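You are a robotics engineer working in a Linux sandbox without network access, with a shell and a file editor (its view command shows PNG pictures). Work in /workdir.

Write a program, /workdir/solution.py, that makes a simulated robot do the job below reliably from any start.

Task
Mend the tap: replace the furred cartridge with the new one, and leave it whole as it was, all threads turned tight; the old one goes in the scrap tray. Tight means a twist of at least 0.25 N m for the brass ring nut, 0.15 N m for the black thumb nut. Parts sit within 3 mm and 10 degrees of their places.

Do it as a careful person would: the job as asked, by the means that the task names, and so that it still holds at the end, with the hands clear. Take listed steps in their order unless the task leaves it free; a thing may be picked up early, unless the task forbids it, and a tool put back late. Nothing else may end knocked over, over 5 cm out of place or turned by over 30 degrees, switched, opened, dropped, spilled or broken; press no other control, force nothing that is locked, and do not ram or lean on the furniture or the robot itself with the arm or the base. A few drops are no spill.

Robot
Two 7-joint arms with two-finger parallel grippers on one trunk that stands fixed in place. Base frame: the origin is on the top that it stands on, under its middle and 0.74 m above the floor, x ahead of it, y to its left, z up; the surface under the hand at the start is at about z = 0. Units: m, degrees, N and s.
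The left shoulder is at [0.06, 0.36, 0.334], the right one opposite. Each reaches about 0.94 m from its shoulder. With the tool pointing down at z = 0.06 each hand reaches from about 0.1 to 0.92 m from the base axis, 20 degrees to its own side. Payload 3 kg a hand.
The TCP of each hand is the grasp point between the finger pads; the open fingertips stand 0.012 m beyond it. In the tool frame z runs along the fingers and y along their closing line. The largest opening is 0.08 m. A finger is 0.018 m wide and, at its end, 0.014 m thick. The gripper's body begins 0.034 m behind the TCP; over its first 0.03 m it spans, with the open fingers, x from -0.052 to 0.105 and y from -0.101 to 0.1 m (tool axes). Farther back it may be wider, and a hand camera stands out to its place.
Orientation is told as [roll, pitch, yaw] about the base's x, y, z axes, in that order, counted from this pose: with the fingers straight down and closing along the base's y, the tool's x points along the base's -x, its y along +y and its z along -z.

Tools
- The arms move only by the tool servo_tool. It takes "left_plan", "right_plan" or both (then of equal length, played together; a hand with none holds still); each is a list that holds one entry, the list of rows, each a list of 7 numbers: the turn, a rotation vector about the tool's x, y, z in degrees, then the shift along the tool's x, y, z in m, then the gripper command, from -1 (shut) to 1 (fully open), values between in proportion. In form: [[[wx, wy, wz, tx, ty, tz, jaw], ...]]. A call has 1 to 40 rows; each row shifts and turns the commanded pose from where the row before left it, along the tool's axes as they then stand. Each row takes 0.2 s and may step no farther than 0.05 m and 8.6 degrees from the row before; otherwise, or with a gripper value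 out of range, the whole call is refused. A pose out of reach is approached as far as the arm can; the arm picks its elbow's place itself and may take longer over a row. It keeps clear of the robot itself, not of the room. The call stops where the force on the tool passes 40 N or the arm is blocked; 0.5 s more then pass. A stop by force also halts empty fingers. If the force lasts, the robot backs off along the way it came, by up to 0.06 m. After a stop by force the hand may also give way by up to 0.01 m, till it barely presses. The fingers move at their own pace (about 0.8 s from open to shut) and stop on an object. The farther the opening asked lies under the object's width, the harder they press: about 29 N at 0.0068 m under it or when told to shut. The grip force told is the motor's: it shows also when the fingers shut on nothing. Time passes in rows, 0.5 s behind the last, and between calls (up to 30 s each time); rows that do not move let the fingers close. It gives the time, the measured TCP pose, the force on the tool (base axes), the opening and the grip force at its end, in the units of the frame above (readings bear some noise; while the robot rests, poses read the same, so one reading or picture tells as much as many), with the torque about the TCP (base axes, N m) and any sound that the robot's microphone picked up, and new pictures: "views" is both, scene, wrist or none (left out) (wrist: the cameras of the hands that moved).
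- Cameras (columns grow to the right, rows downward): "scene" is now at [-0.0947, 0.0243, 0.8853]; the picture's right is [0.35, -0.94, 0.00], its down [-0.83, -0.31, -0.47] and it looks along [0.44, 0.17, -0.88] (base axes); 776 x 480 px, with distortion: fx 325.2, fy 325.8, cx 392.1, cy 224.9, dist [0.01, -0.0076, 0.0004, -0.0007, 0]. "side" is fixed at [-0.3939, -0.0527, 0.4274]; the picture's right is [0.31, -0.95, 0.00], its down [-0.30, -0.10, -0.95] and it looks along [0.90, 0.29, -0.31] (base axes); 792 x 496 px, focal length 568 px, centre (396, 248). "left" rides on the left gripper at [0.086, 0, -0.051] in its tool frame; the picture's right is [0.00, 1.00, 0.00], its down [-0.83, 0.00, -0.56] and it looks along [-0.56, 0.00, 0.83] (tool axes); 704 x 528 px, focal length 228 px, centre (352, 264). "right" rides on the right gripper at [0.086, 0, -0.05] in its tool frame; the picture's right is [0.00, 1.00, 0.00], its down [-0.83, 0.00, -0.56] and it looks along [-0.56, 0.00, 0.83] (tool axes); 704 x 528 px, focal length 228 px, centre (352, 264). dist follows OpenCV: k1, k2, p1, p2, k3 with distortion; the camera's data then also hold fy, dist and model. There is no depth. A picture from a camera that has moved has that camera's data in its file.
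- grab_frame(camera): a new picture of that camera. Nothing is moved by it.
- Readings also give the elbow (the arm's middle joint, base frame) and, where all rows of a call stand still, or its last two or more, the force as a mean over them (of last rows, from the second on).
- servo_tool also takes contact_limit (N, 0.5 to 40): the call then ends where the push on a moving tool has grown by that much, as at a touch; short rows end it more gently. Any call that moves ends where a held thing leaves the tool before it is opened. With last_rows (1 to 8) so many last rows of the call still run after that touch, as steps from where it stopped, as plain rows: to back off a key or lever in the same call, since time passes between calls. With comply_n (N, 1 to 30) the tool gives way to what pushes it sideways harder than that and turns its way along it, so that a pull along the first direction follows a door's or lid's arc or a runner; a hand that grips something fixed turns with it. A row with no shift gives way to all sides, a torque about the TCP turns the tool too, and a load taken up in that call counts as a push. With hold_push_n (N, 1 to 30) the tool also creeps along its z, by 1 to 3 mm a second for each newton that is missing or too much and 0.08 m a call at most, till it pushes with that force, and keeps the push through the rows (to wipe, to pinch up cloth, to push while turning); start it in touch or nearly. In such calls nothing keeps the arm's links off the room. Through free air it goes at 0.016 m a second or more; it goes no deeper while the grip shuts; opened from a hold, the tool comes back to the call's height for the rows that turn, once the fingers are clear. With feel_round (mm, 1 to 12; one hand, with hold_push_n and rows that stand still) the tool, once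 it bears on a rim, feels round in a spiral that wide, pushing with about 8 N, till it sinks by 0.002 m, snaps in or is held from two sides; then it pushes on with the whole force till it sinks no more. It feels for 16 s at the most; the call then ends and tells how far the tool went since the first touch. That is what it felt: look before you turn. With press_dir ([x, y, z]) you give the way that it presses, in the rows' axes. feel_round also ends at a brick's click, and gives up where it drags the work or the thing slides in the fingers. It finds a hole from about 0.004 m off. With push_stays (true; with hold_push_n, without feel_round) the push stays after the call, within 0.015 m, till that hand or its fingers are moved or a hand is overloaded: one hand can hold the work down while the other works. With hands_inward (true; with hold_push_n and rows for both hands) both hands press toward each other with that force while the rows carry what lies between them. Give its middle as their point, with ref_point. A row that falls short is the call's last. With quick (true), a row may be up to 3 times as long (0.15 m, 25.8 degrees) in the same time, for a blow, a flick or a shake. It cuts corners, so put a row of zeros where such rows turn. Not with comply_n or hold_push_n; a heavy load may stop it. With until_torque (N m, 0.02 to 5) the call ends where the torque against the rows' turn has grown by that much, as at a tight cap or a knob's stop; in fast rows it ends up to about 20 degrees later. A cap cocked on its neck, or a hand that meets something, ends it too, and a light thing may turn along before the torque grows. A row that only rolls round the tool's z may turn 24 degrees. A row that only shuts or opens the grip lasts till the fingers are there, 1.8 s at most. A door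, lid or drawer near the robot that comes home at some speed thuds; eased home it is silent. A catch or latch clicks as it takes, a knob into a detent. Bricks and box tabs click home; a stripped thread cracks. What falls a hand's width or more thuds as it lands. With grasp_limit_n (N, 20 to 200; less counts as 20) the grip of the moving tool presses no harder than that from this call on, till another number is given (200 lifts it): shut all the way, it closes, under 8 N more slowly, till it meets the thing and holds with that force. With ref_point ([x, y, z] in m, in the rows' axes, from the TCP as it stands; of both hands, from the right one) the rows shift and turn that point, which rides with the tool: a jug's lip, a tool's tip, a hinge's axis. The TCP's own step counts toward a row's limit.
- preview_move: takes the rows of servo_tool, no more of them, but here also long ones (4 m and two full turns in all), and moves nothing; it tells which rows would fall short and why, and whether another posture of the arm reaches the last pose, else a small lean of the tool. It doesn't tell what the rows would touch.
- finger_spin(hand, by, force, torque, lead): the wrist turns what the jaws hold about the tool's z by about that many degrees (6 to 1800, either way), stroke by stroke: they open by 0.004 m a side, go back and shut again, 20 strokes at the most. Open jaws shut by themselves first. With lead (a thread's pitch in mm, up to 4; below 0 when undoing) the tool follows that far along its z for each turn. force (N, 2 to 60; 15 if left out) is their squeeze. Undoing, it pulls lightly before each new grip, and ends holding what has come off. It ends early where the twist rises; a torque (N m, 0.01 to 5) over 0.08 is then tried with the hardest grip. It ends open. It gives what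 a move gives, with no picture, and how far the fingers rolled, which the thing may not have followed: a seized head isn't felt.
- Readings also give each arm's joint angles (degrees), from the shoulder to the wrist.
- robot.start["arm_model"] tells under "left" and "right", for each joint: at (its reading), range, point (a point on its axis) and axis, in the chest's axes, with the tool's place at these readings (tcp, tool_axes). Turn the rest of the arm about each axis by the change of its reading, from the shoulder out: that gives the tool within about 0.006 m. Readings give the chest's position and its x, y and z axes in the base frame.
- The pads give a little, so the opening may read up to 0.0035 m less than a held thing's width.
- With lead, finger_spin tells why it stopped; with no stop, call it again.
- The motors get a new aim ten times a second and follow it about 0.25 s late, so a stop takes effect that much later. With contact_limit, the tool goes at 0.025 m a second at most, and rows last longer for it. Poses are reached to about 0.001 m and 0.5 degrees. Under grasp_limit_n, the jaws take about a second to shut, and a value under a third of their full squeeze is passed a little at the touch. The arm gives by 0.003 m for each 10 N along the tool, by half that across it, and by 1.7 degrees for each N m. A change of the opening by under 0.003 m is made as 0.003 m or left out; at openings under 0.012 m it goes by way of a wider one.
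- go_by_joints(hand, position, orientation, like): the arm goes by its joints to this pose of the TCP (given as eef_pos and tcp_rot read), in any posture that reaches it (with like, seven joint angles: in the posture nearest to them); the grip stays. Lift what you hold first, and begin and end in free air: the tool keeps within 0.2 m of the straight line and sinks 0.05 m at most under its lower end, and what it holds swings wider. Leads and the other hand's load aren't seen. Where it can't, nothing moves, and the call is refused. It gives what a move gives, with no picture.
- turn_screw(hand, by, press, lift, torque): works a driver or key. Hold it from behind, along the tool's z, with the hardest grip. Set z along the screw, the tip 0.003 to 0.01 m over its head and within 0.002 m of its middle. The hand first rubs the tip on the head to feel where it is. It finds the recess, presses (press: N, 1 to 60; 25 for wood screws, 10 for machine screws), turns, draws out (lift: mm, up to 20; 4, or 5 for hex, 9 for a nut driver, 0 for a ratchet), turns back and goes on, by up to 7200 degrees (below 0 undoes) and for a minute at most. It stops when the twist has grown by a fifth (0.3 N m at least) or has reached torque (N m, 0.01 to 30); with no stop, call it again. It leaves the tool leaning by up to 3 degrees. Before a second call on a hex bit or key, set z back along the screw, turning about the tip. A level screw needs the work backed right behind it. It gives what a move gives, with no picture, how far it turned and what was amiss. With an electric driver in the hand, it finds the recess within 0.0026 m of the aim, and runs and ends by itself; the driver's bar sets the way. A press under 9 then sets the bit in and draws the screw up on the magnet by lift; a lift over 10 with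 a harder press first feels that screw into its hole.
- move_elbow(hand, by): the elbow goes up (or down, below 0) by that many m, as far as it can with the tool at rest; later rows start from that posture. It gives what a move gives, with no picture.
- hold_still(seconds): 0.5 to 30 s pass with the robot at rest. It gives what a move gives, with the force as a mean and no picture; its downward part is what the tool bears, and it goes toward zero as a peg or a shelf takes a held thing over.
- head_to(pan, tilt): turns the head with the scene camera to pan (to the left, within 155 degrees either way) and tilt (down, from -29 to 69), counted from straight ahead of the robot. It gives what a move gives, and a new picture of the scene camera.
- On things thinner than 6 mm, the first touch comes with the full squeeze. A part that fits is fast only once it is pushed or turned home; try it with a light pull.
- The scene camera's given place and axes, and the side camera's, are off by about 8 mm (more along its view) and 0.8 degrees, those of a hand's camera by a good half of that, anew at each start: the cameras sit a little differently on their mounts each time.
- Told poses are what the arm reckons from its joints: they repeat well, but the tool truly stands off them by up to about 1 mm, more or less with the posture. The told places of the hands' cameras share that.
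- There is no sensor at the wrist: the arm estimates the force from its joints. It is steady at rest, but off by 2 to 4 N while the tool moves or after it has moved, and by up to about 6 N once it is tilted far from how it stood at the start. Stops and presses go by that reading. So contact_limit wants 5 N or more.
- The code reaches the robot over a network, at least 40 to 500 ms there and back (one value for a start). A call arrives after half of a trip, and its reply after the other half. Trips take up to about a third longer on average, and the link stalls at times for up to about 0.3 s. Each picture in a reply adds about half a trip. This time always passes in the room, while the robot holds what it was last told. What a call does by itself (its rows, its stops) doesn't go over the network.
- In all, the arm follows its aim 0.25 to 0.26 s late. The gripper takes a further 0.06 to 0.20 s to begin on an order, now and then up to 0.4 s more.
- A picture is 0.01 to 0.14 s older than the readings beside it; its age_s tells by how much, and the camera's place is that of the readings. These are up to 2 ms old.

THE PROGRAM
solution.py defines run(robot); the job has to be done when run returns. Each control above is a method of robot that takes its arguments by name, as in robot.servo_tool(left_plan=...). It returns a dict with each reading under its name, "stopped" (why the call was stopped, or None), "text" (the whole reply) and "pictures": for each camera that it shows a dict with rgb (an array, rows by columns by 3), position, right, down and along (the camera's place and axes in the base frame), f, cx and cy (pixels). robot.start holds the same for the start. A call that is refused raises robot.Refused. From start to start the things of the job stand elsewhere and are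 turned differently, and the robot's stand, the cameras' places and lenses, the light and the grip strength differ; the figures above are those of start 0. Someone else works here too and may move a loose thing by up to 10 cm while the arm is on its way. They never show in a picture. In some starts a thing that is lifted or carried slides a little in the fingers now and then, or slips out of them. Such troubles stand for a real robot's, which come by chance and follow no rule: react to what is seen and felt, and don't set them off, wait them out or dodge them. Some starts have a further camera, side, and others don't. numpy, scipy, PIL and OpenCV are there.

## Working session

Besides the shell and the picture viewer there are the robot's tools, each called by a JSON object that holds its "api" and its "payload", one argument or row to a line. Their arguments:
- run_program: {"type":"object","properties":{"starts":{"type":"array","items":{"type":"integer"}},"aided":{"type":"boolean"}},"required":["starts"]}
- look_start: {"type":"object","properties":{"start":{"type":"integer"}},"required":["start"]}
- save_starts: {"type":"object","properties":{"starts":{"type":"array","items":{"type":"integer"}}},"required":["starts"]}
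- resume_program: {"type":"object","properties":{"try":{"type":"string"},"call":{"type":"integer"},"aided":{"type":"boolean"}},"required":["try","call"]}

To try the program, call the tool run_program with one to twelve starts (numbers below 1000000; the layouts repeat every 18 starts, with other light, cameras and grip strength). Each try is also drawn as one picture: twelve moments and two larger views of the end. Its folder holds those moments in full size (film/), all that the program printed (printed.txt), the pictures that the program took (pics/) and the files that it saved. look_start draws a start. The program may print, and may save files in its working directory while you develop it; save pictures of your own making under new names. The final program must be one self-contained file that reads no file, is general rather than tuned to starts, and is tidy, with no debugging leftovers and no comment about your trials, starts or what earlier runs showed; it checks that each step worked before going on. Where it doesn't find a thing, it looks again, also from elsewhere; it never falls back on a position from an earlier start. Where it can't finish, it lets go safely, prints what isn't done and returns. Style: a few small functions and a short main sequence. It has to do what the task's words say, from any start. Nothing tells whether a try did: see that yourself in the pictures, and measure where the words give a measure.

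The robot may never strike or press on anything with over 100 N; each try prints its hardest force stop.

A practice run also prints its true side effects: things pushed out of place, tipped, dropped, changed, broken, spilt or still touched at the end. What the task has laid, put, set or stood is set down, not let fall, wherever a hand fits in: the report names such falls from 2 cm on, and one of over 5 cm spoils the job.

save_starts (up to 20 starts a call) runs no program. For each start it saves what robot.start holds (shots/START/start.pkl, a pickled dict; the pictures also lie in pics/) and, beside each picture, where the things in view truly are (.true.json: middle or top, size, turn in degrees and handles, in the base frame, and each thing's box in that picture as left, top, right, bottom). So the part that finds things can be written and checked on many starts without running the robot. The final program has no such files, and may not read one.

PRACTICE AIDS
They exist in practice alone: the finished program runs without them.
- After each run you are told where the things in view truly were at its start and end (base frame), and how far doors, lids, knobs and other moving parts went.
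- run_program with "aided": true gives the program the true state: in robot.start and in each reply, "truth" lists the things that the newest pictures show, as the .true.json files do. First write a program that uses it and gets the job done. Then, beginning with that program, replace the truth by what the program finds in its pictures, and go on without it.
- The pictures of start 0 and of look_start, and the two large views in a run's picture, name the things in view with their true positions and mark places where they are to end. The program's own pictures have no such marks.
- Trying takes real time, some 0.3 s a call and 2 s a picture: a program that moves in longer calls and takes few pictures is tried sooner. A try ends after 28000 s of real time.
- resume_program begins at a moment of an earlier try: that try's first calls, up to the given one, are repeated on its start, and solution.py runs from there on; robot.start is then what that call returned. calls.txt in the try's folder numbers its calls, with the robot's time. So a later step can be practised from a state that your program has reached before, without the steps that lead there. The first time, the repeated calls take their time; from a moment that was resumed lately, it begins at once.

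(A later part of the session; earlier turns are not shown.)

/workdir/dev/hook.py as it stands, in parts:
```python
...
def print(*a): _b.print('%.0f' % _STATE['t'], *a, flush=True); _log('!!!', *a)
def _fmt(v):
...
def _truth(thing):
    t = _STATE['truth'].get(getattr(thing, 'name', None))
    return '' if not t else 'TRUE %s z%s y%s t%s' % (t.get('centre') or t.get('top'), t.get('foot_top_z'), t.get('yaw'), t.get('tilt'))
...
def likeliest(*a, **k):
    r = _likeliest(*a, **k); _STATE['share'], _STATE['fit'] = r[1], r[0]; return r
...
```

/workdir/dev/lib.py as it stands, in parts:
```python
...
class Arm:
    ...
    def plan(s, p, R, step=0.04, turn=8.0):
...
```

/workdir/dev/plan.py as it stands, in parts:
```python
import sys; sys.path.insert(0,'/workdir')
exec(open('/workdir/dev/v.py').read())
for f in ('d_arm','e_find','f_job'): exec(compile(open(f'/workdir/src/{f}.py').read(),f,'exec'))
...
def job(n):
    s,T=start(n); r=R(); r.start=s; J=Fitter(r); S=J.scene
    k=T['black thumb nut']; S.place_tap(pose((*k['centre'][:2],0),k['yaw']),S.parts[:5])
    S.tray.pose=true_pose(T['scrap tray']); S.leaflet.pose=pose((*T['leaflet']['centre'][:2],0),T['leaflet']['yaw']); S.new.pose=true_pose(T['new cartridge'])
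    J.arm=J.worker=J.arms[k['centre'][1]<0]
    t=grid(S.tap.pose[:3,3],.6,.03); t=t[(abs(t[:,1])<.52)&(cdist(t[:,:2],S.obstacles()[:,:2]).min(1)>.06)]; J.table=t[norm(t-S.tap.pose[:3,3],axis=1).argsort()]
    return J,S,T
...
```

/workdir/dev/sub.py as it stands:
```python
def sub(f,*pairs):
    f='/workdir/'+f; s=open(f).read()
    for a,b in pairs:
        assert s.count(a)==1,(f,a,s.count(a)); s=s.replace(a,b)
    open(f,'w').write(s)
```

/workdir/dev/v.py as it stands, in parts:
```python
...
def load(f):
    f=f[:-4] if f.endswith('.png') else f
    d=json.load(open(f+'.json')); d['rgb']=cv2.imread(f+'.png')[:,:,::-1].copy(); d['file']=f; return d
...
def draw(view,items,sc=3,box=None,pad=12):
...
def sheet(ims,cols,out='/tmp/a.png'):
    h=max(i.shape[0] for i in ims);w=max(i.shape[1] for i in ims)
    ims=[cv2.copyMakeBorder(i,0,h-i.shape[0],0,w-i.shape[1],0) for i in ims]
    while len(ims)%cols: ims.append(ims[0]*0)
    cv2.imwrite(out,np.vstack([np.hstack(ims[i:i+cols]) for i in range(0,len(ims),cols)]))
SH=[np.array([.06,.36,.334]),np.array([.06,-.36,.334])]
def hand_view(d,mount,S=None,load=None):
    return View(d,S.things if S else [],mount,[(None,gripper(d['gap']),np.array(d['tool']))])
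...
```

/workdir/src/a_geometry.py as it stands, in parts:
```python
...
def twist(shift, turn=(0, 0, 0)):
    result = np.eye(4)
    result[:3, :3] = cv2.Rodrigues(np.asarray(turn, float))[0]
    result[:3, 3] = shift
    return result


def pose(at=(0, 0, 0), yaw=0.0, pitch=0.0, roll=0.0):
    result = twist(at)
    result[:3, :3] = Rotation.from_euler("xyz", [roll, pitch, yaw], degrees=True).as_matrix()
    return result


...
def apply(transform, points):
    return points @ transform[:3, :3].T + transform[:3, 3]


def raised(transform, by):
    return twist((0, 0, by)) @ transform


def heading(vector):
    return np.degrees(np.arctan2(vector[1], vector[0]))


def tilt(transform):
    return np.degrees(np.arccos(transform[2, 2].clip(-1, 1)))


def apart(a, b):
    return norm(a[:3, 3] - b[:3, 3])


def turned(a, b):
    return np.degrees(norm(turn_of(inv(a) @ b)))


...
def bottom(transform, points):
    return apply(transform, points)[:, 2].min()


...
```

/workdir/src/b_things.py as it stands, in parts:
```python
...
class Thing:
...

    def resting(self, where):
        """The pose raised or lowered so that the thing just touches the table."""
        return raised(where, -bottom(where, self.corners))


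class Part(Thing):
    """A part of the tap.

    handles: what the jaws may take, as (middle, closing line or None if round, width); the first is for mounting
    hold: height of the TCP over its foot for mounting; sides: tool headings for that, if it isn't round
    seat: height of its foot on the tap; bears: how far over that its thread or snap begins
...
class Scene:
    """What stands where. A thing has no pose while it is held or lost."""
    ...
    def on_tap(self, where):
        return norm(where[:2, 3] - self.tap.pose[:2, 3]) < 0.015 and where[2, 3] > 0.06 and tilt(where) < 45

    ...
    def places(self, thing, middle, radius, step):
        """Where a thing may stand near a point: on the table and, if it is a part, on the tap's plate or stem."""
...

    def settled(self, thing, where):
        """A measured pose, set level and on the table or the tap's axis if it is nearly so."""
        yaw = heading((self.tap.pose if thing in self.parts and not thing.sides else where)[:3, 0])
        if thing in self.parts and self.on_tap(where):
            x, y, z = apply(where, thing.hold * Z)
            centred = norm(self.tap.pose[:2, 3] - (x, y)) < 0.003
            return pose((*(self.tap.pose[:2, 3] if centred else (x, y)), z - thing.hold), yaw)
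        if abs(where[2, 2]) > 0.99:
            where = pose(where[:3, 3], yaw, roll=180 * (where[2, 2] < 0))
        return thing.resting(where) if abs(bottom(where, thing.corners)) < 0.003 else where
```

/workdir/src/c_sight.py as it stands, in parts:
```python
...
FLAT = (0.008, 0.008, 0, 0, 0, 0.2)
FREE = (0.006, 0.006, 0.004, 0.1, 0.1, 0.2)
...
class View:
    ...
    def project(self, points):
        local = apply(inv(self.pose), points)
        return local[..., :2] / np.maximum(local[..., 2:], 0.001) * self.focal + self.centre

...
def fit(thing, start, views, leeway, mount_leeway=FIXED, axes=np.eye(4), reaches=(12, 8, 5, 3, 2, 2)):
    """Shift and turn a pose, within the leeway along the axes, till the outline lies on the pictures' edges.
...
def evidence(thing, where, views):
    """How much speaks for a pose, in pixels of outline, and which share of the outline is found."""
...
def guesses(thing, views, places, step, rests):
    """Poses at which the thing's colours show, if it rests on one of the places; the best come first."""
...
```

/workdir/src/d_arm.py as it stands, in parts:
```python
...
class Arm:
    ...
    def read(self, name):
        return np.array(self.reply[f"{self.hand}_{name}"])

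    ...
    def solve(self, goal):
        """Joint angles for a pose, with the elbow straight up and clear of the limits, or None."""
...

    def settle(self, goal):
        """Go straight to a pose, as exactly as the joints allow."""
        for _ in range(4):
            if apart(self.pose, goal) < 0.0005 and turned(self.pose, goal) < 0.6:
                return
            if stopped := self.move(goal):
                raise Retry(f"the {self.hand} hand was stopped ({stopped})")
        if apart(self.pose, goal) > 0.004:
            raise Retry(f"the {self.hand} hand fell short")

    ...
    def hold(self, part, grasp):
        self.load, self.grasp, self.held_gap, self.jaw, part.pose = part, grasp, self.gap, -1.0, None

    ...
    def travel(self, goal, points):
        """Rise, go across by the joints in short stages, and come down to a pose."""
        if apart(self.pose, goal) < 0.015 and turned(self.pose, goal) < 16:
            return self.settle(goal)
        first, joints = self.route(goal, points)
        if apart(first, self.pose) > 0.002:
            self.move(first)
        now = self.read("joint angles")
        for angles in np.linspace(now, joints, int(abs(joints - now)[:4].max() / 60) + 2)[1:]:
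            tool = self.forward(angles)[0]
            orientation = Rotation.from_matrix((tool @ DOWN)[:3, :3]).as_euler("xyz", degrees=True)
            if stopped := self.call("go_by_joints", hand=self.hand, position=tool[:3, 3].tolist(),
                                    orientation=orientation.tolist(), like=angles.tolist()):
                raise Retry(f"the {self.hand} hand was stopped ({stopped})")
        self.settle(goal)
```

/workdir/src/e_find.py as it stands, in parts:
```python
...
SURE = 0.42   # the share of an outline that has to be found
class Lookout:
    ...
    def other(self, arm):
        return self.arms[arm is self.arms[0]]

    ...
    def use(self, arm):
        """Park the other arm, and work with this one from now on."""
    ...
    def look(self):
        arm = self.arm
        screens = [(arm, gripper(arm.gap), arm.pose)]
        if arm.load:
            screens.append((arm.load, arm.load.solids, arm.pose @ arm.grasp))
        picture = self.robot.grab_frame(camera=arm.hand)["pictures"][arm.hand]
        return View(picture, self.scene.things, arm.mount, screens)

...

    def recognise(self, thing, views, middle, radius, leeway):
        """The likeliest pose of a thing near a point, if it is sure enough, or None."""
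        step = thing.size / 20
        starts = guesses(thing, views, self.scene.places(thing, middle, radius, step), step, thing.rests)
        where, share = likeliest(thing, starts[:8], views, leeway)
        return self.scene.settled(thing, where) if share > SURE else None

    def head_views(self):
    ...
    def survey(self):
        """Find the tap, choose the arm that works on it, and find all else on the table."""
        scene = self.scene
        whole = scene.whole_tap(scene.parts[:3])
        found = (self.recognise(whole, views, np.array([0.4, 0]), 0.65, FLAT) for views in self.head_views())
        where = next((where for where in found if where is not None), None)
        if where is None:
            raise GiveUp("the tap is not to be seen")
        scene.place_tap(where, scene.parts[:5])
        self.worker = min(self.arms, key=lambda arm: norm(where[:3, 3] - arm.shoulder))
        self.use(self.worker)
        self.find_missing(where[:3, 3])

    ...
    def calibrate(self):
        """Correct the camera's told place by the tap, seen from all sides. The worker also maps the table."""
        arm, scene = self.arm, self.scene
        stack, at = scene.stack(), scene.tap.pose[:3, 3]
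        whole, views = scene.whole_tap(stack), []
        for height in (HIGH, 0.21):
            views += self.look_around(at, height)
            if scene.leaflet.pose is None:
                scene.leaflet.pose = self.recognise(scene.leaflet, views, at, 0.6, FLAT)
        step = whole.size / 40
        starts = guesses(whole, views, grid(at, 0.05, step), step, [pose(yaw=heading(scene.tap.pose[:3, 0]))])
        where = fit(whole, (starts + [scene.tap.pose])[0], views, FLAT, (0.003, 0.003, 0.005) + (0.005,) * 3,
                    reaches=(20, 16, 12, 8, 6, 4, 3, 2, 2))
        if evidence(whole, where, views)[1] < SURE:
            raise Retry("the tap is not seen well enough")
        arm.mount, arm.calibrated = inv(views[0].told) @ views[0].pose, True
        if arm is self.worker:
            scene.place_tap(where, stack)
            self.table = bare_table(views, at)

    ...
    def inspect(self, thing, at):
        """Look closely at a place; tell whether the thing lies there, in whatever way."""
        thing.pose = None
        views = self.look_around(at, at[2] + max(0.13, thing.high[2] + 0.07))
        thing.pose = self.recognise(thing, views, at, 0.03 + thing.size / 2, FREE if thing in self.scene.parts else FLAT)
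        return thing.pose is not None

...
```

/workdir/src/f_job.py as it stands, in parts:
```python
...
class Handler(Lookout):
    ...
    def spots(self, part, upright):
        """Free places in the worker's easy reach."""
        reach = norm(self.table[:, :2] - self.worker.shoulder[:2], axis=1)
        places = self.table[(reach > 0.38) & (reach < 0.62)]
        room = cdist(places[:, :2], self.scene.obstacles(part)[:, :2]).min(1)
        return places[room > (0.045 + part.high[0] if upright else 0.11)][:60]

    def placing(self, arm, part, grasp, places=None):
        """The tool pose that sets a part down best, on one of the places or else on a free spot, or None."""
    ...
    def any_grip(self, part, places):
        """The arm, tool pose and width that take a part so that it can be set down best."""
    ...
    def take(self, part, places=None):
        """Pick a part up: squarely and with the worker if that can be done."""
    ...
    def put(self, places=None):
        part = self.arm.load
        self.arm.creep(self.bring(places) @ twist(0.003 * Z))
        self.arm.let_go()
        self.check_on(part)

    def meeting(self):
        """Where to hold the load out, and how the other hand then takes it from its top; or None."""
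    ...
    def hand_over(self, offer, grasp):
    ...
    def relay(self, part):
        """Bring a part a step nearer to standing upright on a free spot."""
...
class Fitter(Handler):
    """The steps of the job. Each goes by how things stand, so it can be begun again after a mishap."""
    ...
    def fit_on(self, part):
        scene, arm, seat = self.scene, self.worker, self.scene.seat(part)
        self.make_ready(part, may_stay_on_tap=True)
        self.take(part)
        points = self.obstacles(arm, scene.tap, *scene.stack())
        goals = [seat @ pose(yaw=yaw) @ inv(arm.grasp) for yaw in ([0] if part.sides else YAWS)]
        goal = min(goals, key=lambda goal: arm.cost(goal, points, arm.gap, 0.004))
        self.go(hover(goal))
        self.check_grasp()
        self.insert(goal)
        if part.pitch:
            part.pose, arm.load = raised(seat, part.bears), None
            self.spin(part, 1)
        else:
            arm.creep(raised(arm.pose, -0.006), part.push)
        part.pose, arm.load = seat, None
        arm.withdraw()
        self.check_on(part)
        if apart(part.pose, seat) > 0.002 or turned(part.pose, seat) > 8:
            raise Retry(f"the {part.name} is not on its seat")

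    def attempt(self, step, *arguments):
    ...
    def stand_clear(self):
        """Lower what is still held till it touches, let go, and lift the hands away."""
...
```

{"api": "run_program", "payload": {
  "starts": [2,3],
  "aided": true
}}

```text
start 2: the program ran to its end; ended at 823 s after 316 calls; force stops 0; side effects: none; picture: runs/016_start2/film.png
truly, at the start (base frame, m): cartridge middle [0.474, 0.271, 0.04], turned 94.0 degrees; mixer lever middle [0.353, 0.226, 0.139], turned -135.0 degrees; chrome cover middle [0.375, 0.247, 0.112], turned -135.0 degrees; black thumb nut middle [0.375, 0.247, 0.158], turned -135.0 degrees; mixer scrap top [0.184, 0.071, 0.004], turned -135.0 degrees; leaflet middle [0.607, -0.009, 0.133], turned -132.0 degrees
truly, at the end (base frame, m): cartridge middle [0.374, 0.248, 0.118], turned -135.0 degrees; mixer lever middle [0.353, 0.226, 0.138], turned -135.0 degrees; chrome cover middle [0.375, 0.247, 0.112], turned -162.0 degrees; black thumb nut middle [0.462, 0.078, 0.009], turned 145.0 degrees; furred cartridge middle [0.185, 0.072, 0.044], turned 162.0 degrees; mixer scrap top [0.184, 0.071, 0.004], turned -135.0 degrees; leaflet middle [0.607, -0.009, 0.133], turned -132.0 degrees; scrap tray middle [0.184, 0.071, 0.015], turned -135.0 degrees
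762 Trying again: the jaws did not get what they were to take.
814 Trying again: the black thumb nut is not where it was.
818 Stopped: no hand can get at the black thumb nut. Not done: fit on the black thumb nut.

start 3: the program ran to its end; ended at 867 s after 298 calls; force stops 0; side effects: none; picture: runs/016_start3/film.png
truly, at the start (base frame, m): cartridge middle [0.423, -0.129, 0.04], turned -19.0 degrees; mixer lever middle [0.34, -0.212, 0.139], turned -45.0 degrees; chrome cover middle [0.318, -0.191, 0.112], turned -45.0 degrees; black thumb nut middle [0.318, -0.191, 0.158], turned -45.0 degrees; mixer scrap top [0.495, -0.382, 0.004], turned -45.0 degrees; leaflet middle [0.632, -0.051, 0.133], turned -52.0 degrees; scrap tray middle [0.495, -0.382, 0.015], turned -45.0 degrees
truly, at the end (base frame, m): cartridge middle [0.317, -0.192, 0.117], turned -45.0 degrees; mixer lever middle [0.34, -0.213, 0.139], turned -45.0 degrees; chrome cover middle [0.318, -0.191, 0.112], turned -35.0 degrees; black thumb nut middle [0.318, -0.191, 0.158], turned -25.0 degrees; furred cartridge middle [0.494, -0.382, 0.044], turned -90.0 degrees; mixer scrap top [0.495, -0.382, 0.004], turned -45.0 degrees; leaflet middle [0.632, -0.051, 0.133], turned -52.0 degrees; scrap tray middle [0.495, -0.382, 0.015], turned -45.0 degrees
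862 The tap is mended.
```

```bash
cd /workdir && grep -v '^ *[0-9]* *\. \|look v' runs/016_start2/log.txt | cut -c1-190; echo; awk '$1>=745' runs/016_start2/log.txt | cut -c1-170 | head -40
```

```text
    0  survey
    0   = recognise tap (373.4 245.1 0.0 y-134 t0) share 0.59  cpu 2.9
    7   calibrate
   22    = recognise leaflet (612.0 -15.1 0.0 y-135 t0) share 0.51 TRUE [0.607, -0.009, 0.133] z[0.0, 0.265] y-132.0 t0 cpu 2.8
   37   = calibrate (1.1 1.4 7.7 y0 t1) None share 0.51  cpu 8.0
   37   search scrap tray [373, 245, 0]
   55    inspect scrap tray [175, 73, 0]
   69     = recognise scrap tray (183.8 70.9 0.0 y44 t0) share 0.67 TRUE [0.184, 0.071, 0.015] z[0.0, 0.03] y-135.0 t0 cpu 2.5
   69   search new cartridge [373, 245, 0]
   89    inspect new cartridge [475, 269, 0]
  106     = recognise new cartridge (473.4 270.5 0.0 y94 t0) share 0.60 TRUE [0.474, 0.271, 0.04] z[0.0, 0.079] y94.0 t0 cpu 3.0
  106  take_off black thumb nut@(375.2 247.4 150.0 y-135 t0)
  106   relay black thumb nut@(375.2 247.4 150.0 y-135 t0)
  106    take black thumb nut@(375.2 247.4 150.0 y-135 t0)
  113     = confirm black thumb nut@(375.2 247.4 149.3 y-135 t0)  share 0.66 TRUE [0.375, 0.247, 0.158] z[0.15, 0.167] y-135.0 t0 cpu 0.2
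  118     spin black thumb nut@(375.2 247.4 149.3 y-135 t0) -1
  245    put
  263     = confirm black thumb nut@(463.1 155.7 0.0 y-135 t0)  share 0.62 TRUE [0.463, 0.155, 0.009] z[0.0, 0.017] y150.0 t0 cpu 0.2
  263  take_off mixer lever@(375.2 247.4 129.0 y-135 t0)
  263   relay mixer lever@(375.2 247.4 129.0 y-135 t0)
  263    take mixer lever@(375.2 247.4 129.0 y-135 t0)
  271     = confirm mixer lever@(375.2 247.4 128.0 y-135 t0)  share 0.80 TRUE [0.353, 0.226, 0.139] z[0.129, 0.15] y-135.0 t0 cpu 0.3
  282    put
  295     = confirm mixer lever@(463.6 425.0 0.1 y-108 t0)  share 0.75 TRUE [0.455, 0.396, 0.011] z[0.0, 0.021] y-107.0 t0 cpu 0.2
  295  take_off chrome cover@(375.2 247.4 98.0 y-135 t0)
  295   relay chrome cover@(375.2 247.4 98.0 y-135 t0)
  295    take chrome cover@(375.2 247.4 98.0 y-135 t0)
  302     = confirm chrome cover@(375.2 247.4 98.6 y-135 t0)  share 0.75 TRUE [0.375, 0.247, 0.112] z[0.098, 0.126] y-135.0 t0 cpu 0.2
  313    put
  330     = confirm chrome cover@(373.9 95.7 0.1 y-135 t0)  share 0.80 TRUE [0.373, 0.096, 0.014] z[0.0, 0.028] y162.0 t0 cpu 0.2
  330  take_off brass ring nut@(375.2 247.4 102.0 y-135 t0)
  330   relay brass ring nut@(375.2 247.4 102.0 y-135 t0)
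  330    take brass ring nut@(375.2 247.4 102.0 y-135 t0)
  336     = confirm brass ring nut@(375.2 247.4 101.7 y-135 t0)  share 0.66 TRUE [0.375, 0.247, 0.11] z[0.102, 0.119] y-135.0 t0 cpu 0.3
  345     spin brass ring nut@(375.2 247.4 101.7 y-135 t0) -1
  472    put
  483     = confirm brass ring nut@(552.8 214.6 0.1 y-135 t0)  share 0.73 TRUE [0.553, 0.215, 0.009] z[0.0, 0.017] y40.0 t0 cpu 0.2
  483  scrap furred cartridge@(375.2 247.4 78.0 y-135 t0)
  483   take furred cartridge@(375.2 247.4 78.0 y-135 t0) [[184, 71, 4]]
  487    = confirm furred cartridge@(375.2 247.4 79.0 y-136 t0)  share 0.65 TRUE [0.374, 0.248, 0.118] z[0.078, 0.157] y-135.0 t0 cpu 0.2
  500   = confirm scrap tray@(183.5 70.5 0.0 y45 t0)  share 0.76 TRUE [0.184, 0.071, 0.015] z[0.0, 0.03] y-135.0 t0 cpu 0.3
  500   put [[184, 70, 4]]
  509    = confirm furred cartridge@(184.4 70.8 5.0 y162 t0)  share 0.58 TRUE [0.185, 0.072, 0.044] z[0.004, 0.083] y162.0 t0 cpu 0.3
  509  fit_on new cartridge@(473.4 270.5 0.0 y94 t0)
  509   take new cartridge@(473.4 270.5 0.0 y94 t0)
  517    = confirm new cartridge@(473.0 270.7 0.0 y93 t0)  share 0.60 TRUE [0.474, 0.271, 0.04] z[0.0, 0.079] y94.0 t0 cpu 0.4
  533   = grasp [0.1 0.2 0. ] tilt 0.1 turn 0.2 share 0.59 (375.3 247.6 136.8 y-136 t0) TRUE [0.374, 0.249, 0.176] z[0.136, 0.216] y-135.0 t0
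  533   insert (375.2 247.4 141.0 y135 t180)
  551   = confirm new cartridge@(375.2 247.4 79.0 y-136 t0)  share 0.62 TRUE [0.374, 0.248, 0.118] z[0.078, 0.157] y-135.0 t0 cpu 0.3
  551  fit_on brass ring nut@(552.8 214.6 0.1 y-135 t0)
  551   take brass ring nut@(552.8 214.6 0.1 y-135 t0)
  556    = confirm brass ring nut@(552.7 215.0 0.1 y-135 t0)  share 0.78 TRUE [0.553, 0.215, 0.009] z[0.0, 0.017] y40.0 t0 cpu 0.2
  573   = grasp [-1.1  0.1 -0.1] tilt 1.4 turn 1.4 share 0.64 (374.9 247.6 181.3 y-135 t0) TRUE [0.375, 0.247, 0.19] z[0.181, 0.199] y40.0 t0
  573   insert (375.2 247.4 121.0 y135 t180)
  578   spin brass ring nut@(375.2 247.4 107.0 y-135 t0) 1
  679   = confirm brass ring nut@(375.2 247.4 102.0 y-135 t0)  share 0.74 TRUE [0.375, 0.247, 0.111] z[0.102, 0.119] y43.0 t0 cpu 0.2
  679  fit_on chrome cover@(373.9 95.7 0.1 y-135 t0)
  679   take chrome cover@(373.9 95.7 0.1 y-135 t0)
  684    = confirm chrome cover@(373.8 95.7 0.1 y-135 t0)  share 0.78 TRUE [0.373, 0.096, 0.014] z[0.0, 0.028] y162.0 t0 cpu 0.3
  702   = grasp [-0.6  0.1 -0.2] tilt 0.1 turn 1.0 share 0.77 (375.5 247.2 173.5 y-99 t0) TRUE [0.375, 0.247, 0.188] z[0.174, 0.202] y-162.0 t0
  702   insert (375.2 247.4 124.5 y27 t180)
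  712   = confirm chrome cover@(375.2 247.4 98.7 y-135 t0)  share 0.74 TRUE [0.375, 0.247, 0.112] z[0.098, 0.126] y-162.0 t0 cpu 0.3
  712  fit_on mixer lever@(463.6 425.0 0.1 y-108 t0)
  712   take mixer lever@(463.6 425.0 0.1 y-108 t0)
  716    = confirm mixer lever@(463.9 426.0 0.1 y-107 t0)  share 0.73 TRUE [0.455, 0.396, 0.011] z[0.0, 0.021] y-107.0 t0 cpu 0.3
  735   = grasp [-1.9  0.1  0.6] tilt 1.1 turn 1.3 share 0.66 (375.2 247.2 186.4 y-135 t0) TRUE [0.353, 0.225, 0.197] z[0.186, 0.208] y-135.0 t1
  735   insert (375.2 247.4 143.0 y45 t180)
  745   = confirm mixer lever@(375.2 247.4 127.5 y-136 t0)  share 0.78 TRUE [0.353, 0.226, 0.138] z[0.125, 0.151] y-135.0 t3 cpu 0.2
  745  fit_on black thumb nut@(463.1 155.7 0.0 y-135 t0)
  745   take black thumb nut@(463.1 155.7 0.0 y-135 t0)
  750    = confirm black thumb nut@(463.5 155.3 0.0 y-135 t0)  share 0.63 TRUE [0.463, 0.155, 0.009] z[0.0, 0.017] y150.0 t0 cpu 0.2
  762  !!! Trying again: the jaws did not get what they were to take.
  762  recover
  765  fit_on black thumb nut@(463.5 155.3 0.0 y-135 t0)
  765   take black thumb nut@(463.5 155.3 0.0 y-135 t0)
  768    = confirm black thumb nut  share 0.00 TRUE [0.462, 0.078, 0.009] z[0.0, 0.017] y145.0 t0 cpu 0.1
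  768    inspect black thumb nut [463, 155, 0]
  785     = recognise black thumb nut None share 0.00 TRUE [0.462, 0.078, 0.009] z[0.0, 0.017] y145.0 t0 cpu 0.1
  785    search black thumb nut [463, 155, 0]
  795     inspect black thumb nut [470, 81, 12]
  814      = recognise black thumb nut (457.2 74.3 12.3 y51 t89) share 0.48 TRUE [0.462, 0.078, 0.009] z[0.0, 0.017] y145.0 t0 cpu 0.9
  814  !!! Trying again: the black thumb nut is not where it was.
  814  recover
  818  fit_on black thumb nut@(457.2 74.3 12.3 y51 t89)
  818   relay black thumb nut@(457.2 74.3 12.3 y51 t89)
  818    take black thumb nut@(457.2 74.3 12.3 y51 t89)
  818     any_grip black thumb nut@(457.2 74.3 12.3 y51 t89) None
  818  !!! Stopped: no hand can get at the black thumb nut. Not done: fit on the black thumb nut.

  745   . l rows (374.9 247.5 200.5 y44 t0) gap 59.4 F [1.1, -0.3, -2.2] q [20, -25, 0, 166, 0, 39, -116]   
  745    look v041
  745   = confirm mixer lever@(375.2 247.4 127.5 y-136 t0)  share 0.78 TRUE [0.353, 0.226, 0.138] z[0.125, 0.151] y-135.0 t3 cpu 0.2
  745  fit_on black thumb nut@(463.1 155.7 0.0 y-135 t0)
  745   take black thumb nut@(463.1 155.7 0.0 y-135 t0)
  746    . l rows (375.0 247.5 200.3 y44 t0) gap 46.4 F [1.0, -0.4, -1.9] q [20, -25, 0, 166, 0, 39, -116]   
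  748    . l joints (463.5 155.6 150.1 y9 t0) gap 46.4 F [1.5, -0.6, 0.1] q [28, 3, -1, 147, 0, 31, -145] like [27, 3, 0, 147, 0, 31, -145]  
  750    . l rows (462.9 155.4 104.6 y9 t0) gap 46.4 F [-0.1, -0.3, -1.5] q [28, 10, -1, 147, 0, 24, -145]   
  750     look v042
  750    = confirm black thumb nut@(463.5 155.3 0.0 y-135 t0)  share 0.63 TRUE [0.463, 0.155, 0.009] z[0.0, 0.017] y150.0 t0 cpu 0.2
  751    . l rows (462.7 155.5 104.7 y9 t0) gap 46.4 F [0.0, -0.4, -1.5] q [28, 10, -1, 147, 0, 24, -145]   
  752    . l rows (463.7 155.4 103.7 y8 t0) gap 46.4 F [0.3, -1.6, -1.3] q [27, 10, -1, 146, 0, 23, -145]   
  753    . l rows (463.7 155.7 104.5 y8 t0) gap 46.4 F [0.7, -0.9, -0.4] q [27, 10, -1, 146, 0, 24, -145]   
  754    . l rows (464.0 154.5 104.5 y9 t0) gap 46.4 F [0.2, -0.8, -1.1] q [28, 10, -1, 146, 0, 24, -144]   
  758    . l creep (463.2 154.9 15.8 y9 t0) gap 46.4 F [0.6, -1.2, -0.2] q [26, 25, 0, 144, -1, 11, -144]   
  759    . l rows (464.4 155.0 14.4 y9 t0) gap 46.4 F [0.3, -0.3, -0.9] q [26, 26, 0, 143, -1, 11, -144]   
  760    . l rows (463.3 155.0 14.4 y8 t0) gap 46.4 F [0.9, -0.6, -1.2] q [26, 26, 0, 144, -1, 11, -144]   
  762    . l rows (463.4 155.0 14.4 y8 t0) gap 0.0 F [1.0, -0.6, -1.1] q [26, 26, 0, 144, -1, 11, -144]   
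  762  !!! Trying again: the jaws did not get what they were to take.
  762  recover
  763   . l rows (463.4 155.0 14.4 y8 t0) gap 21.9 F [0.9, -0.6, -1.1] q [26, 26, 0, 144, -1, 11, -144]   
  765   . l rows (462.5 155.1 104.3 y8 t0) gap 21.9 F [-0.7, -0.7, -1.0] q [25, 10, 2, 147, -1, 23, -144]   
  765  fit_on black thumb nut@(463.5 155.3 0.0 y-135 t0)
  765   take black thumb nut@(463.5 155.3 0.0 y-135 t0)
  766    . l rows (462.5 155.0 104.1 y8 t0) gap 45.9 F [-0.7, -0.7, -0.9] q [25, 10, 2, 147, -1, 23, -144]   
  768    . l rows (463.5 155.3 104.1 y8 t0) gap 45.9 F [-0.3, -0.8, -1.3] q [25, 10, 2, 146, -1, 23, -144]   
  768     look v043
  768    = confirm black thumb nut  share 0.00 TRUE [0.462, 0.078, 0.009] z[0.0, 0.017] y145.0 t0 cpu 0.1
  768    inspect black thumb nut [463, 155, 0]
  769     . l joints (463.0 155.2 130.2 y-17 t0) gap 45.9 F [0.3, -0.4, -1.7] q [21, 6, 5, 147, -1, 27, -169] like [27, 6, 0, 147, 0, 27, -170]  
  770     . l rows (464.5 155.3 129.3 y-17 t0) gap 45.9 F [0.8, -1.0, -1.6] q [21, 6, 6, 146, -1, 28, -170]   
  771     . l rows (462.9 155.2 130.1 y-17 t0) gap 45.9 F [0.6, -1.5, -2.1] q [21, 6, 5, 147, -1, 27, -169]   
  772     . l rows (463.0 155.2 130.1 y-17 t0) gap 45.9 F [-0.2, -0.5, -1.4] q [21, 6, 5, 147, -1, 27, -169]   
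  772     look v044
  774     . l rows (463.0 155.2 150.2 y-17 t0) gap 45.9 F [1.0, -0.3, -1.5] q [21, 3, 6, 147, -1, 30, -169]   
  777     . l joints (463.2 155.7 149.8 y108 t0) gap 45.9 F [1.0, -0.9, 0.0] q [24, 3, 3, 147, -1, 30, -44] like [27, 3, 0, 147, 0, 31, -45]  
  778     . l rows (463.8 154.8 129.8 y108 t0) gap 45.9 F [0.1, -1.1, 0.1] q [24, 6, 3, 147, 0, 27, -45]   
  779     . l rows (463.3 154.9 130.9 y108 t0) gap 45.9 F [0.7, -0.3, -0.5] q [24, 6, 3, 146, 0, 28, -44]   
  780     . l rows (463.0 154.8 129.9 y108 t0) gap 45.9 F [1.1, -1.0, -1.8] q [24, 6, 3, 147, -1, 27, -44]   
  781     . l rows (464.1 156.0 130.0 y108 t0) gap 45.9 F [0.2, -1.0, -0.8] q [24, 6, 3, 147, 0, 27, -45]   
```

```bash
cd /workdir && cat >> dev/v.py <<'E'
def replay(run,*ns):
    """Scene and views as the program had them."""
    S=Scene(SH); vs=[]
    for n in ns:
        d=load(f'/workdir/runs/{run}/v{n:03d}')
        if not vs:
            for t,p in zip(S.things,d['scene']): t.pose=None if p is None else np.array(p)
        v=hand_view(d,np.array(d['mount']),S); v.d=d; vs.append(v)
        if d['load']: p=[p for p in S.parts if p.name==d['load']][0]; v.screens.append((p,p.solids,np.array(d['tool'])@np.array(d['grasp'])))
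    return S,vs
def P(v): return None if v is None else '(%.1f %.1f %.1f y%.0f t%.0f)' % (*v[:3, 3] * 1000, heading(v[:3, 0]), tilt(v))
E
grep "look v\|inspect" runs/016_start2/log.txt | tail -12 | tr '\n' ' '; cat > /tmp/t2.py <<'E'
exec(open('/workdir/dev/v.py').read())
S,vs=replay('016_start2',50,51,52); k=S.knob; k.pose=None; at=np.array([.470,.081,.012]); step=k.size/20
st=guesses(k,vs,S.places(k,at,.03+k.size/2,step),step,k.rests)
for s in st[:10]:
    w,sh=likeliest(k,[s],vs,FREE); print(P(s),P(w),np.round(evidence(k,w,vs),2))
for r in k.rests[:2]:
    w,sh=likeliest(k,[twist((.462,.078,0))@r],vs,FREE); print('true',P(w),np.round(evidence(k,w,vs),2),[i for i,s in enumerate(st) if abs(tilt(s)-tilt(r))<1])
w=pose((.462,.078,0)); ims=[]
for v in vs:
    c=v.project(w[:3,3]+(0,0,.008)); box=(c[0]-30,c[1]-30,c[0]+30,c[1]+30); ims+=[draw(v,[],4,box),draw(v,[(k,w)],4,box)]
sheet(ims,6)
E
python3 /tmp/t2.py
```

```text
  768     look v043   768    inspect black thumb nut [463, 155, 0]   772     look v044   781     look v045   785     look v046   787     look v047   791     look v048   795     look v049   795     inspect black thumb nut [470, 81, 12]   798      look v050   806      look v051   814      look v052 (456.4 75.2 12.3 y45 t90) (457.2 74.3 10.8 y54 t89) [125.26   0.48]
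(470.0 79.1 12.3 y180 t90) (469.6 79.3 12.0 y-173 t89) [102.1    0.44]
(458.4 73.3 12.3 y45 t90) (458.2 73.2 11.5 y-154 t91) [116.47   0.46]
(468.1 82.9 12.3 y-138 t90) (468.8 83.2 10.9 y55 t92) [124.91   0.47]
(470.0 77.1 12.3 y171 t90) (469.3 76.2 10.4 y159 t88) [94.74  0.43]
(466.1 84.9 12.3 y-104 t90) (467.2 84.3 10.8 y53 t93) [110.18   0.45]
(462.3 84.9 12.3 y-135 t90) (461.5 84.2 10.8 y-76 t88) [113.08   0.46]
(460.3 84.9 12.3 y-63 t90) (460.5 84.5 10.4 y-85 t89) [101.82   0.44]
(470.0 75.2 12.3 y138 t90) (469.1 75.1 11.2 y158 t84) [104.49   0.44]
(470.0 81.0 12.3 y-163 t90) (469.2 80.6 12.7 y-158 t89) [101.29   0.43]
true (462.9 77.6 0.2 y-0 t2) [266.72   0.66] [18]
true (462.5 77.7 14.3 y180 t178) [265.02   0.65] [25]
```

View /tmp/a.png

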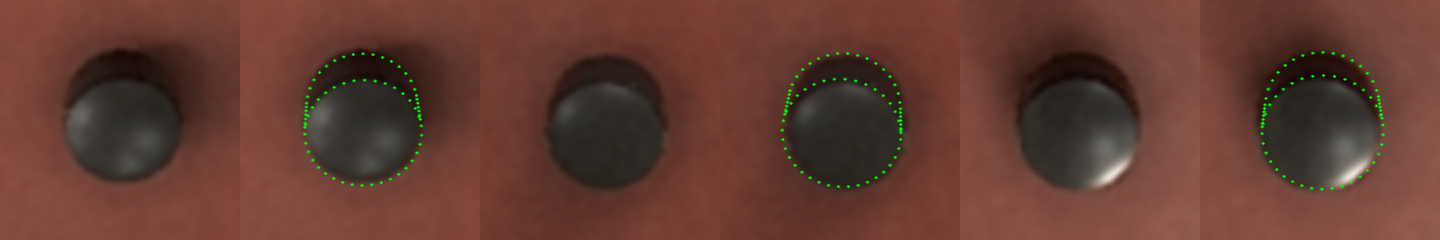

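```bash
cd /workdir && python3 - <<'E'
exec(open('/workdir/dev/sub.py').read())
sub('src/b_things.py',
('''    def resting(self, where):
        """The pose raised or lowered so that the thing just touches the table."""
        return raised(where, -bottom(where, self.corners))
''','''    def resting(self, where):
        """The pose raised or lowered so that the thing just touches the table."""
        return raised(where, -bottom(where, self.corners))

    def settled(self, where):
        """A measured pose, set level and on the table if it is nearly so."""
        if abs(where[2, 2]) > 0.99:
            where = pose(where[:3, 3], heading(where[:3, 0]), roll=180 * (where[2, 2] < 0))
        return self.resting(where) if bottom(where, self.corners) < 0.003 else where
'''),
('''    def settled(self, thing, where):
        """A measured pose, set level and on the table or the tap's axis if it is nearly so."""
        yaw = heading((self.tap.pose if thing in self.parts and not thing.sides else where)[:3, 0])
        if thing in self.parts and self.on_tap(where):
            x, y, z = apply(where, thing.hold * Z)
            centred = norm(self.tap.pose[:2, 3] - (x, y)) < 0.003
            return pose((*(self.tap.pose[:2, 3] if centred else (x, y)), z - thing.hold), yaw)
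        if abs(where[2, 2]) > 0.99:
            where = pose(where[:3, 3], yaw, roll=180 * (where[2, 2] < 0))
        return thing.resting(where) if abs(bottom(where, thing.corners)) < 0.003 else where
''','''    def tidied(self, thing, where):
        """A measured pose as it is worked with: round parts all face one way, and parts on the tap count as level."""
        where = thing.settled(where)
        if thing in self.parts and self.on_tap(where):
            x, y, z = apply(where, thing.hold * Z)
            centred = norm(self.tap.pose[:2, 3] - (x, y)) < 0.003
            where = pose((*(self.tap.pose[:2, 3] if centred else (x, y)), z - thing.hold), heading(where[:3, 0]))
        if thing in self.parts and not thing.sides and abs(where[2, 2]) > 0.99:
            return pose(where[:3, 3], heading(self.tap.pose[:3, 0]), roll=tilt(where))
        return where
'''))
sub('src/e_find.py',
('''    def recognise(self, thing, views, middle, radius, leeway):
        """The likeliest pose of a thing near a point, if it is sure enough, or None."""
        step = thing.size / 20
        starts = guesses(thing, views, self.scene.places(thing, middle, radius, step), step, thing.rests)
        where, share = likeliest(thing, starts[:8], views, leeway)
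        return self.scene.settled(thing, where) if share > SURE else None
''','''    def recognise(self, thing, views, middle, radius):
        """The likeliest pose of a thing near a point, if it is sure enough, or None."""
        step = thing.size / 20
        found = guesses(thing, views, self.scene.places(thing, middle, radius, step), step, thing.rests)
        starts = [where for way in (0, 1, 2) for where in [where for where in found if round(tilt(where) / 90) == way][:6]]
        if thing in self.scene.parts:
            starts += [thing.settled(fit(thing, start, views, FREE)) for start in starts]
        where, share = likeliest(thing, starts, views, FLAT)
        return self.scene.tidied(thing, where) if share > SURE else None
'''),
("np.array([0.4, 0]), 0.65, FLAT)","np.array([0.4, 0]), 0.65)"),
("views, at, 0.6, FLAT)","views, at, 0.6)"),
(", 0.03 + thing.size / 2, FREE if thing in self.scene.parts else FLAT)",", 0.03 + thing.size / 2)"),
("self.scene.settled(thing, where) if share","self.scene.tidied(thing, where) if share"))
sub('src/d_arm.py',
('''    def settle(self, goal):
        """Go straight to a pose, as exactly as the joints allow."""
        for _ in range(4):
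            if apart(self.pose, goal) < 0.0005 and turned(self.pose, goal) < 0.6:''','''    def settle(self, goal, within=0.0005):
        """Go straight to a pose, in a few goes if need be."""
        for _ in range(4):
            if apart(self.pose, goal) < within and turned(self.pose, goal) < 1200 * within:'''),
("            return self.settle(goal)\n","            return self.settle(goal, 0.0015)\n"),
("({stopped})\")\n        self.settle(goal)","({stopped})\")\n        self.settle(goal, 0.0015)"))
sub('src/f_job.py',
("        if apart(part.pose, seat) > 0.002 or turned(part.pose, seat) > 8:","        if apart(part.pose, seat) > 0.004 or part.pose[2, 3] > part.seat + 0.002 or turned(part.pose, seat) > 8:"))
E
cat > dev/flip.py <<'E'


# ---- practice: turn each part on its head, then let the program put it right
def _true_pose(f, p):
    f.look(); t = _STATE['truth'][p.name]; return t
def run(robot):
    f = Fitter(robot); s = f.scene; outer = [s.knob, s.lever, s.cover, s.ring]
    try:
        f.attempt(f.survey)
        for p in outer: f.attempt(f.take_off, p)
        for p in outer:
            f.use(f.other(f.worker))
            flip = twist((0, 0, p.high[2])) @ pose(roll=180)
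            real, Fitter.check_on = Fitter.check_on, lambda self, thing: True
            p.pose = p.pose @ flip
            try: f.relay(p)
            except Retry as why:
                print('flip failed', why); Fitter.check_on = real; f.attempt(f.recover); continue
            Fitter.check_on = real
            believed = p.pose @ flip
            f.use(f.worker); f.inspect(p, believed[:3, 3] * (1, 1, 0))
            print('flipped', p.name, 'seen', _fmt(p.pose), _truth(p))
            if _STATE['truth'][p.name]['tilt'] > 170 and (p.pose is None or tilt(p.pose) < 170):
                p.pose = p.resting(believed); real, Fitter.check_on = Fitter.check_on, lambda self, thing: self.look() is not None
                try: f.take(p)
                finally: Fitter.check_on = real
                f.hand_over(*f.meeting()); f.put()
            f.attempt(f.take_off, p)
            print('righted', _fmt(p), _truth(p))
    except (GiveUp, Retry) as why: print('GAVE UP', why)
    f.stand_clear()
E
./build.sh dev/hook.py dev/flip.py; cat > /tmp/t3.py <<'E'
exec(open('/workdir/dev/plan.py').read())
for n in (2,3):
    J,S,T=job(n)
    for p in S.parts[:4]:
        at=J.spots(p,True)[3]; p.pose=p.resting(pose(at,40,roll=180)); c=time.time()
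        arm,goal,width=J.any_grip(p,None); J.arm=arm; arm.hold(p,inv(goal)@p.pose); arm.reply=dict(arm.reply,**{arm.hand+'_finger_gap':width})
        m=J.meeting(); o=J.other(arm)
        print(n,p.name,arm.hand,P(goal),width,m and (P(m[0]),arm.solve(m[0]).round(),o.solve(m[0]@arm.grasp@inv(m[1])).round(),P(J.placing(o,p,m[1]))),'%.1f'%(time.time()-c)); arm.load=None
E
python3 /tmp/t3.py
```

```text
1317 solution.py
2 black thumb nut left (465 127 14 y130 t180) 0.024 ('(400 -3 350 y-34 t90)', array([  28.,  -12.,    0.,  152.,  113.,   72., -143.]), array([ 26., -13.,   0., 153., 110.,  74., -53.]), '(465 157 14 y-90 t180)') 3.1
2 mixer lever left (503 489 14 y-140 t180) 0.0146 ('(300 -157 200 y-102 t90)', array([  55.,   16.,    0.,  143.,  143.,   73., -167.]), array([ -3.,  14.,   0., 166.,  87.,  90.,   0.]), '(255 -113 14 y180 t180)') 5.2
2 chrome cover left (465 367 15 y148 t180) 0.055 ('(300 -163 200 y-180 t90)', array([  55.,   16.,    0.,  142.,  143.,   73., -149.]), array([ -6.,  -1.,   0., 171.,  84.,  91., -62.]), '(465 157 27 y-90 t180)') 1.6
2 brass ring nut left (465 127 14 y130 t180) 0.048 ('(300 -153 200 y-34 t90)', array([  54.,   16.,    0.,  144.,  142.,   73., -168.]), array([ -4.,  -1.,   0., 171.,  86.,  91., -80.]), '(465 157 19 y-90 t180)') 1.6
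3 black thumb nut right (288 -41 14 y-104 t180) 0.024 ('(400 153 250 y180 t90)', array([ 45.,  15.,   0., 134., 131.,  69., -58.]), array([ -2.,  -1.,   0., 158.,  88.,  91.,  32.]), '(318 -41 15 y180 t180)') 1.9
3 mixer lever right (266 51 14 y-140 t180) 0.0146 ('(450 7 250 y-180 t90)', array([ 24.,  10.,   0., 142., 112.,  79., -64.]), array([ 24.,   3.,   0., 152., 112.,  80., -67.]), '(228 -11 14 y162 t180)') 0.9
3 chrome cover right (498 -191 15 y-158 t180) 0.055 ('(400 13 250 y-0 t90)', array([ 28.,   5.,   0., 150., 116.,  78.,  41.]), array([ 22.,   3.,   0., 153., 111.,  81., -49.]), '(288 -41 27 y162 t180)') 1.8
3 brass ring nut right (348 -41 14 y-104 t180) 0.048 ('(400 3 250 y-0 t90)', array([ 27.,   4.,   0., 151., 115.,  79.,  32.]), array([ 24.,   3.,   0., 152., 112.,  80., -58.]), '(318 -41 19 y180 t180)') 1.9
```

{"api": "run_program", "payload": {
  "starts": [12,3],
  "aided": true
}}

```text
start 12: the program ran to its end; ended at 736 s after 223 calls; force stops 1, the hardest at 92 N; side effects: none; picture: runs/017_start12/film.png
truly, at the start (base frame, m): cartridge middle [0.433, 0.15, 0.04], turned -156.0 degrees; mixer lever middle [0.353, 0.226, 0.139], turned -135.0 degrees; chrome cover middle [0.375, 0.247, 0.112], turned -135.0 degrees; black thumb nut middle [0.375, 0.247, 0.158], turned -135.0 degrees; mixer scrap top [0.184, 0.071, 0.004], turned -135.0 degrees; leaflet middle [0.676, 0.07, 0.133], turned -136.0 degrees
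truly, at the end (base frame, m): cartridge middle [0.433, 0.15, 0.04], turned -156.0 degrees; mixer lever middle [0.549, 0.311, 0.011], turned 180.0 degrees; brass ring nut middle [0.34, -0.019, 0.009], turned 9.0 degrees; chrome cover middle [0.43, 0.46, 0.014], turned -100.0 degrees; black thumb nut middle [0.518, 0.38, 0.009], turned 2.0 degrees; furred cartridge middle [0.374, 0.248, 0.117], turned -135.0 degrees; mixer scrap top [0.184, 0.071, 0.004], turned -135.0 degrees; scrap tray middle [0.184, 0.071, 0.015], turned -135.0 degrees; leaflet middle [0.676, 0.07, 0.133], turned -136.0 degrees
502 flip failed the jaws did not get what they were to take
532 flip failed the right hand was stopped (stopped (right hand): the arm was blocked; the commanded pose is now the measured one)
614 flip failed the right hand was stopped (stopped (right hand): the force on the tool passed its limit at 92 N (the readings are from after the stop); the commanded pose is now the measured one)
691 flip failed the right hand was stopped (stopped (right hand): the arm was blocked; the commanded pose is now the measured one)

start 3: the program ran to its end; ended at 817 s after 280 calls; force stops 0; side effects: none; picture: runs/017_start3/film.png
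truly, at the start (base frame, m): cartridge middle [0.423, -0.129, 0.04], turned -19.0 degrees; mixer lever middle [0.34, -0.212, 0.139], turned -45.0 degrees; chrome cover middle [0.318, -0.191, 0.112], turned -45.0 degrees; black thumb nut middle [0.318, -0.191, 0.158], turned -45.0 degrees; mixer scrap top [0.495, -0.382, 0.004], turned -45.0 degrees; leaflet middle [0.632, -0.051, 0.133], turned -52.0 degrees; scrap tray middle [0.495, -0.382, 0.015], turned -45.0 degrees
truly, at the end (base frame, m): 
483 flip failed a move was refused (it found no way there; nothing moved)
587 flipped mixer lever seen (230.6 -7.1 21.1 y-125 t180) TRUE [0.212, -0.033, 0.011] z[0.0, 0.021] y-126.0 t180
655 righted mixer lever@(230.2 -7.6 0.1 y-126 t0) TRUE [0.212, -0.034, 0.011] z[0.0, 0.021] y-126.0 t0
734 flipped chrome cover seen (470.1 -217.4 27.9 y-45 t180) TRUE [0.469, -0.218, 0.014] z[0.0, 0.028] y45.0 t180
759 Trying again: the jaws did not get what they were to take.
806 Trying again: the chrome cover is not where it was.
814 GAVE UP no hand can get at the chrome cover
```

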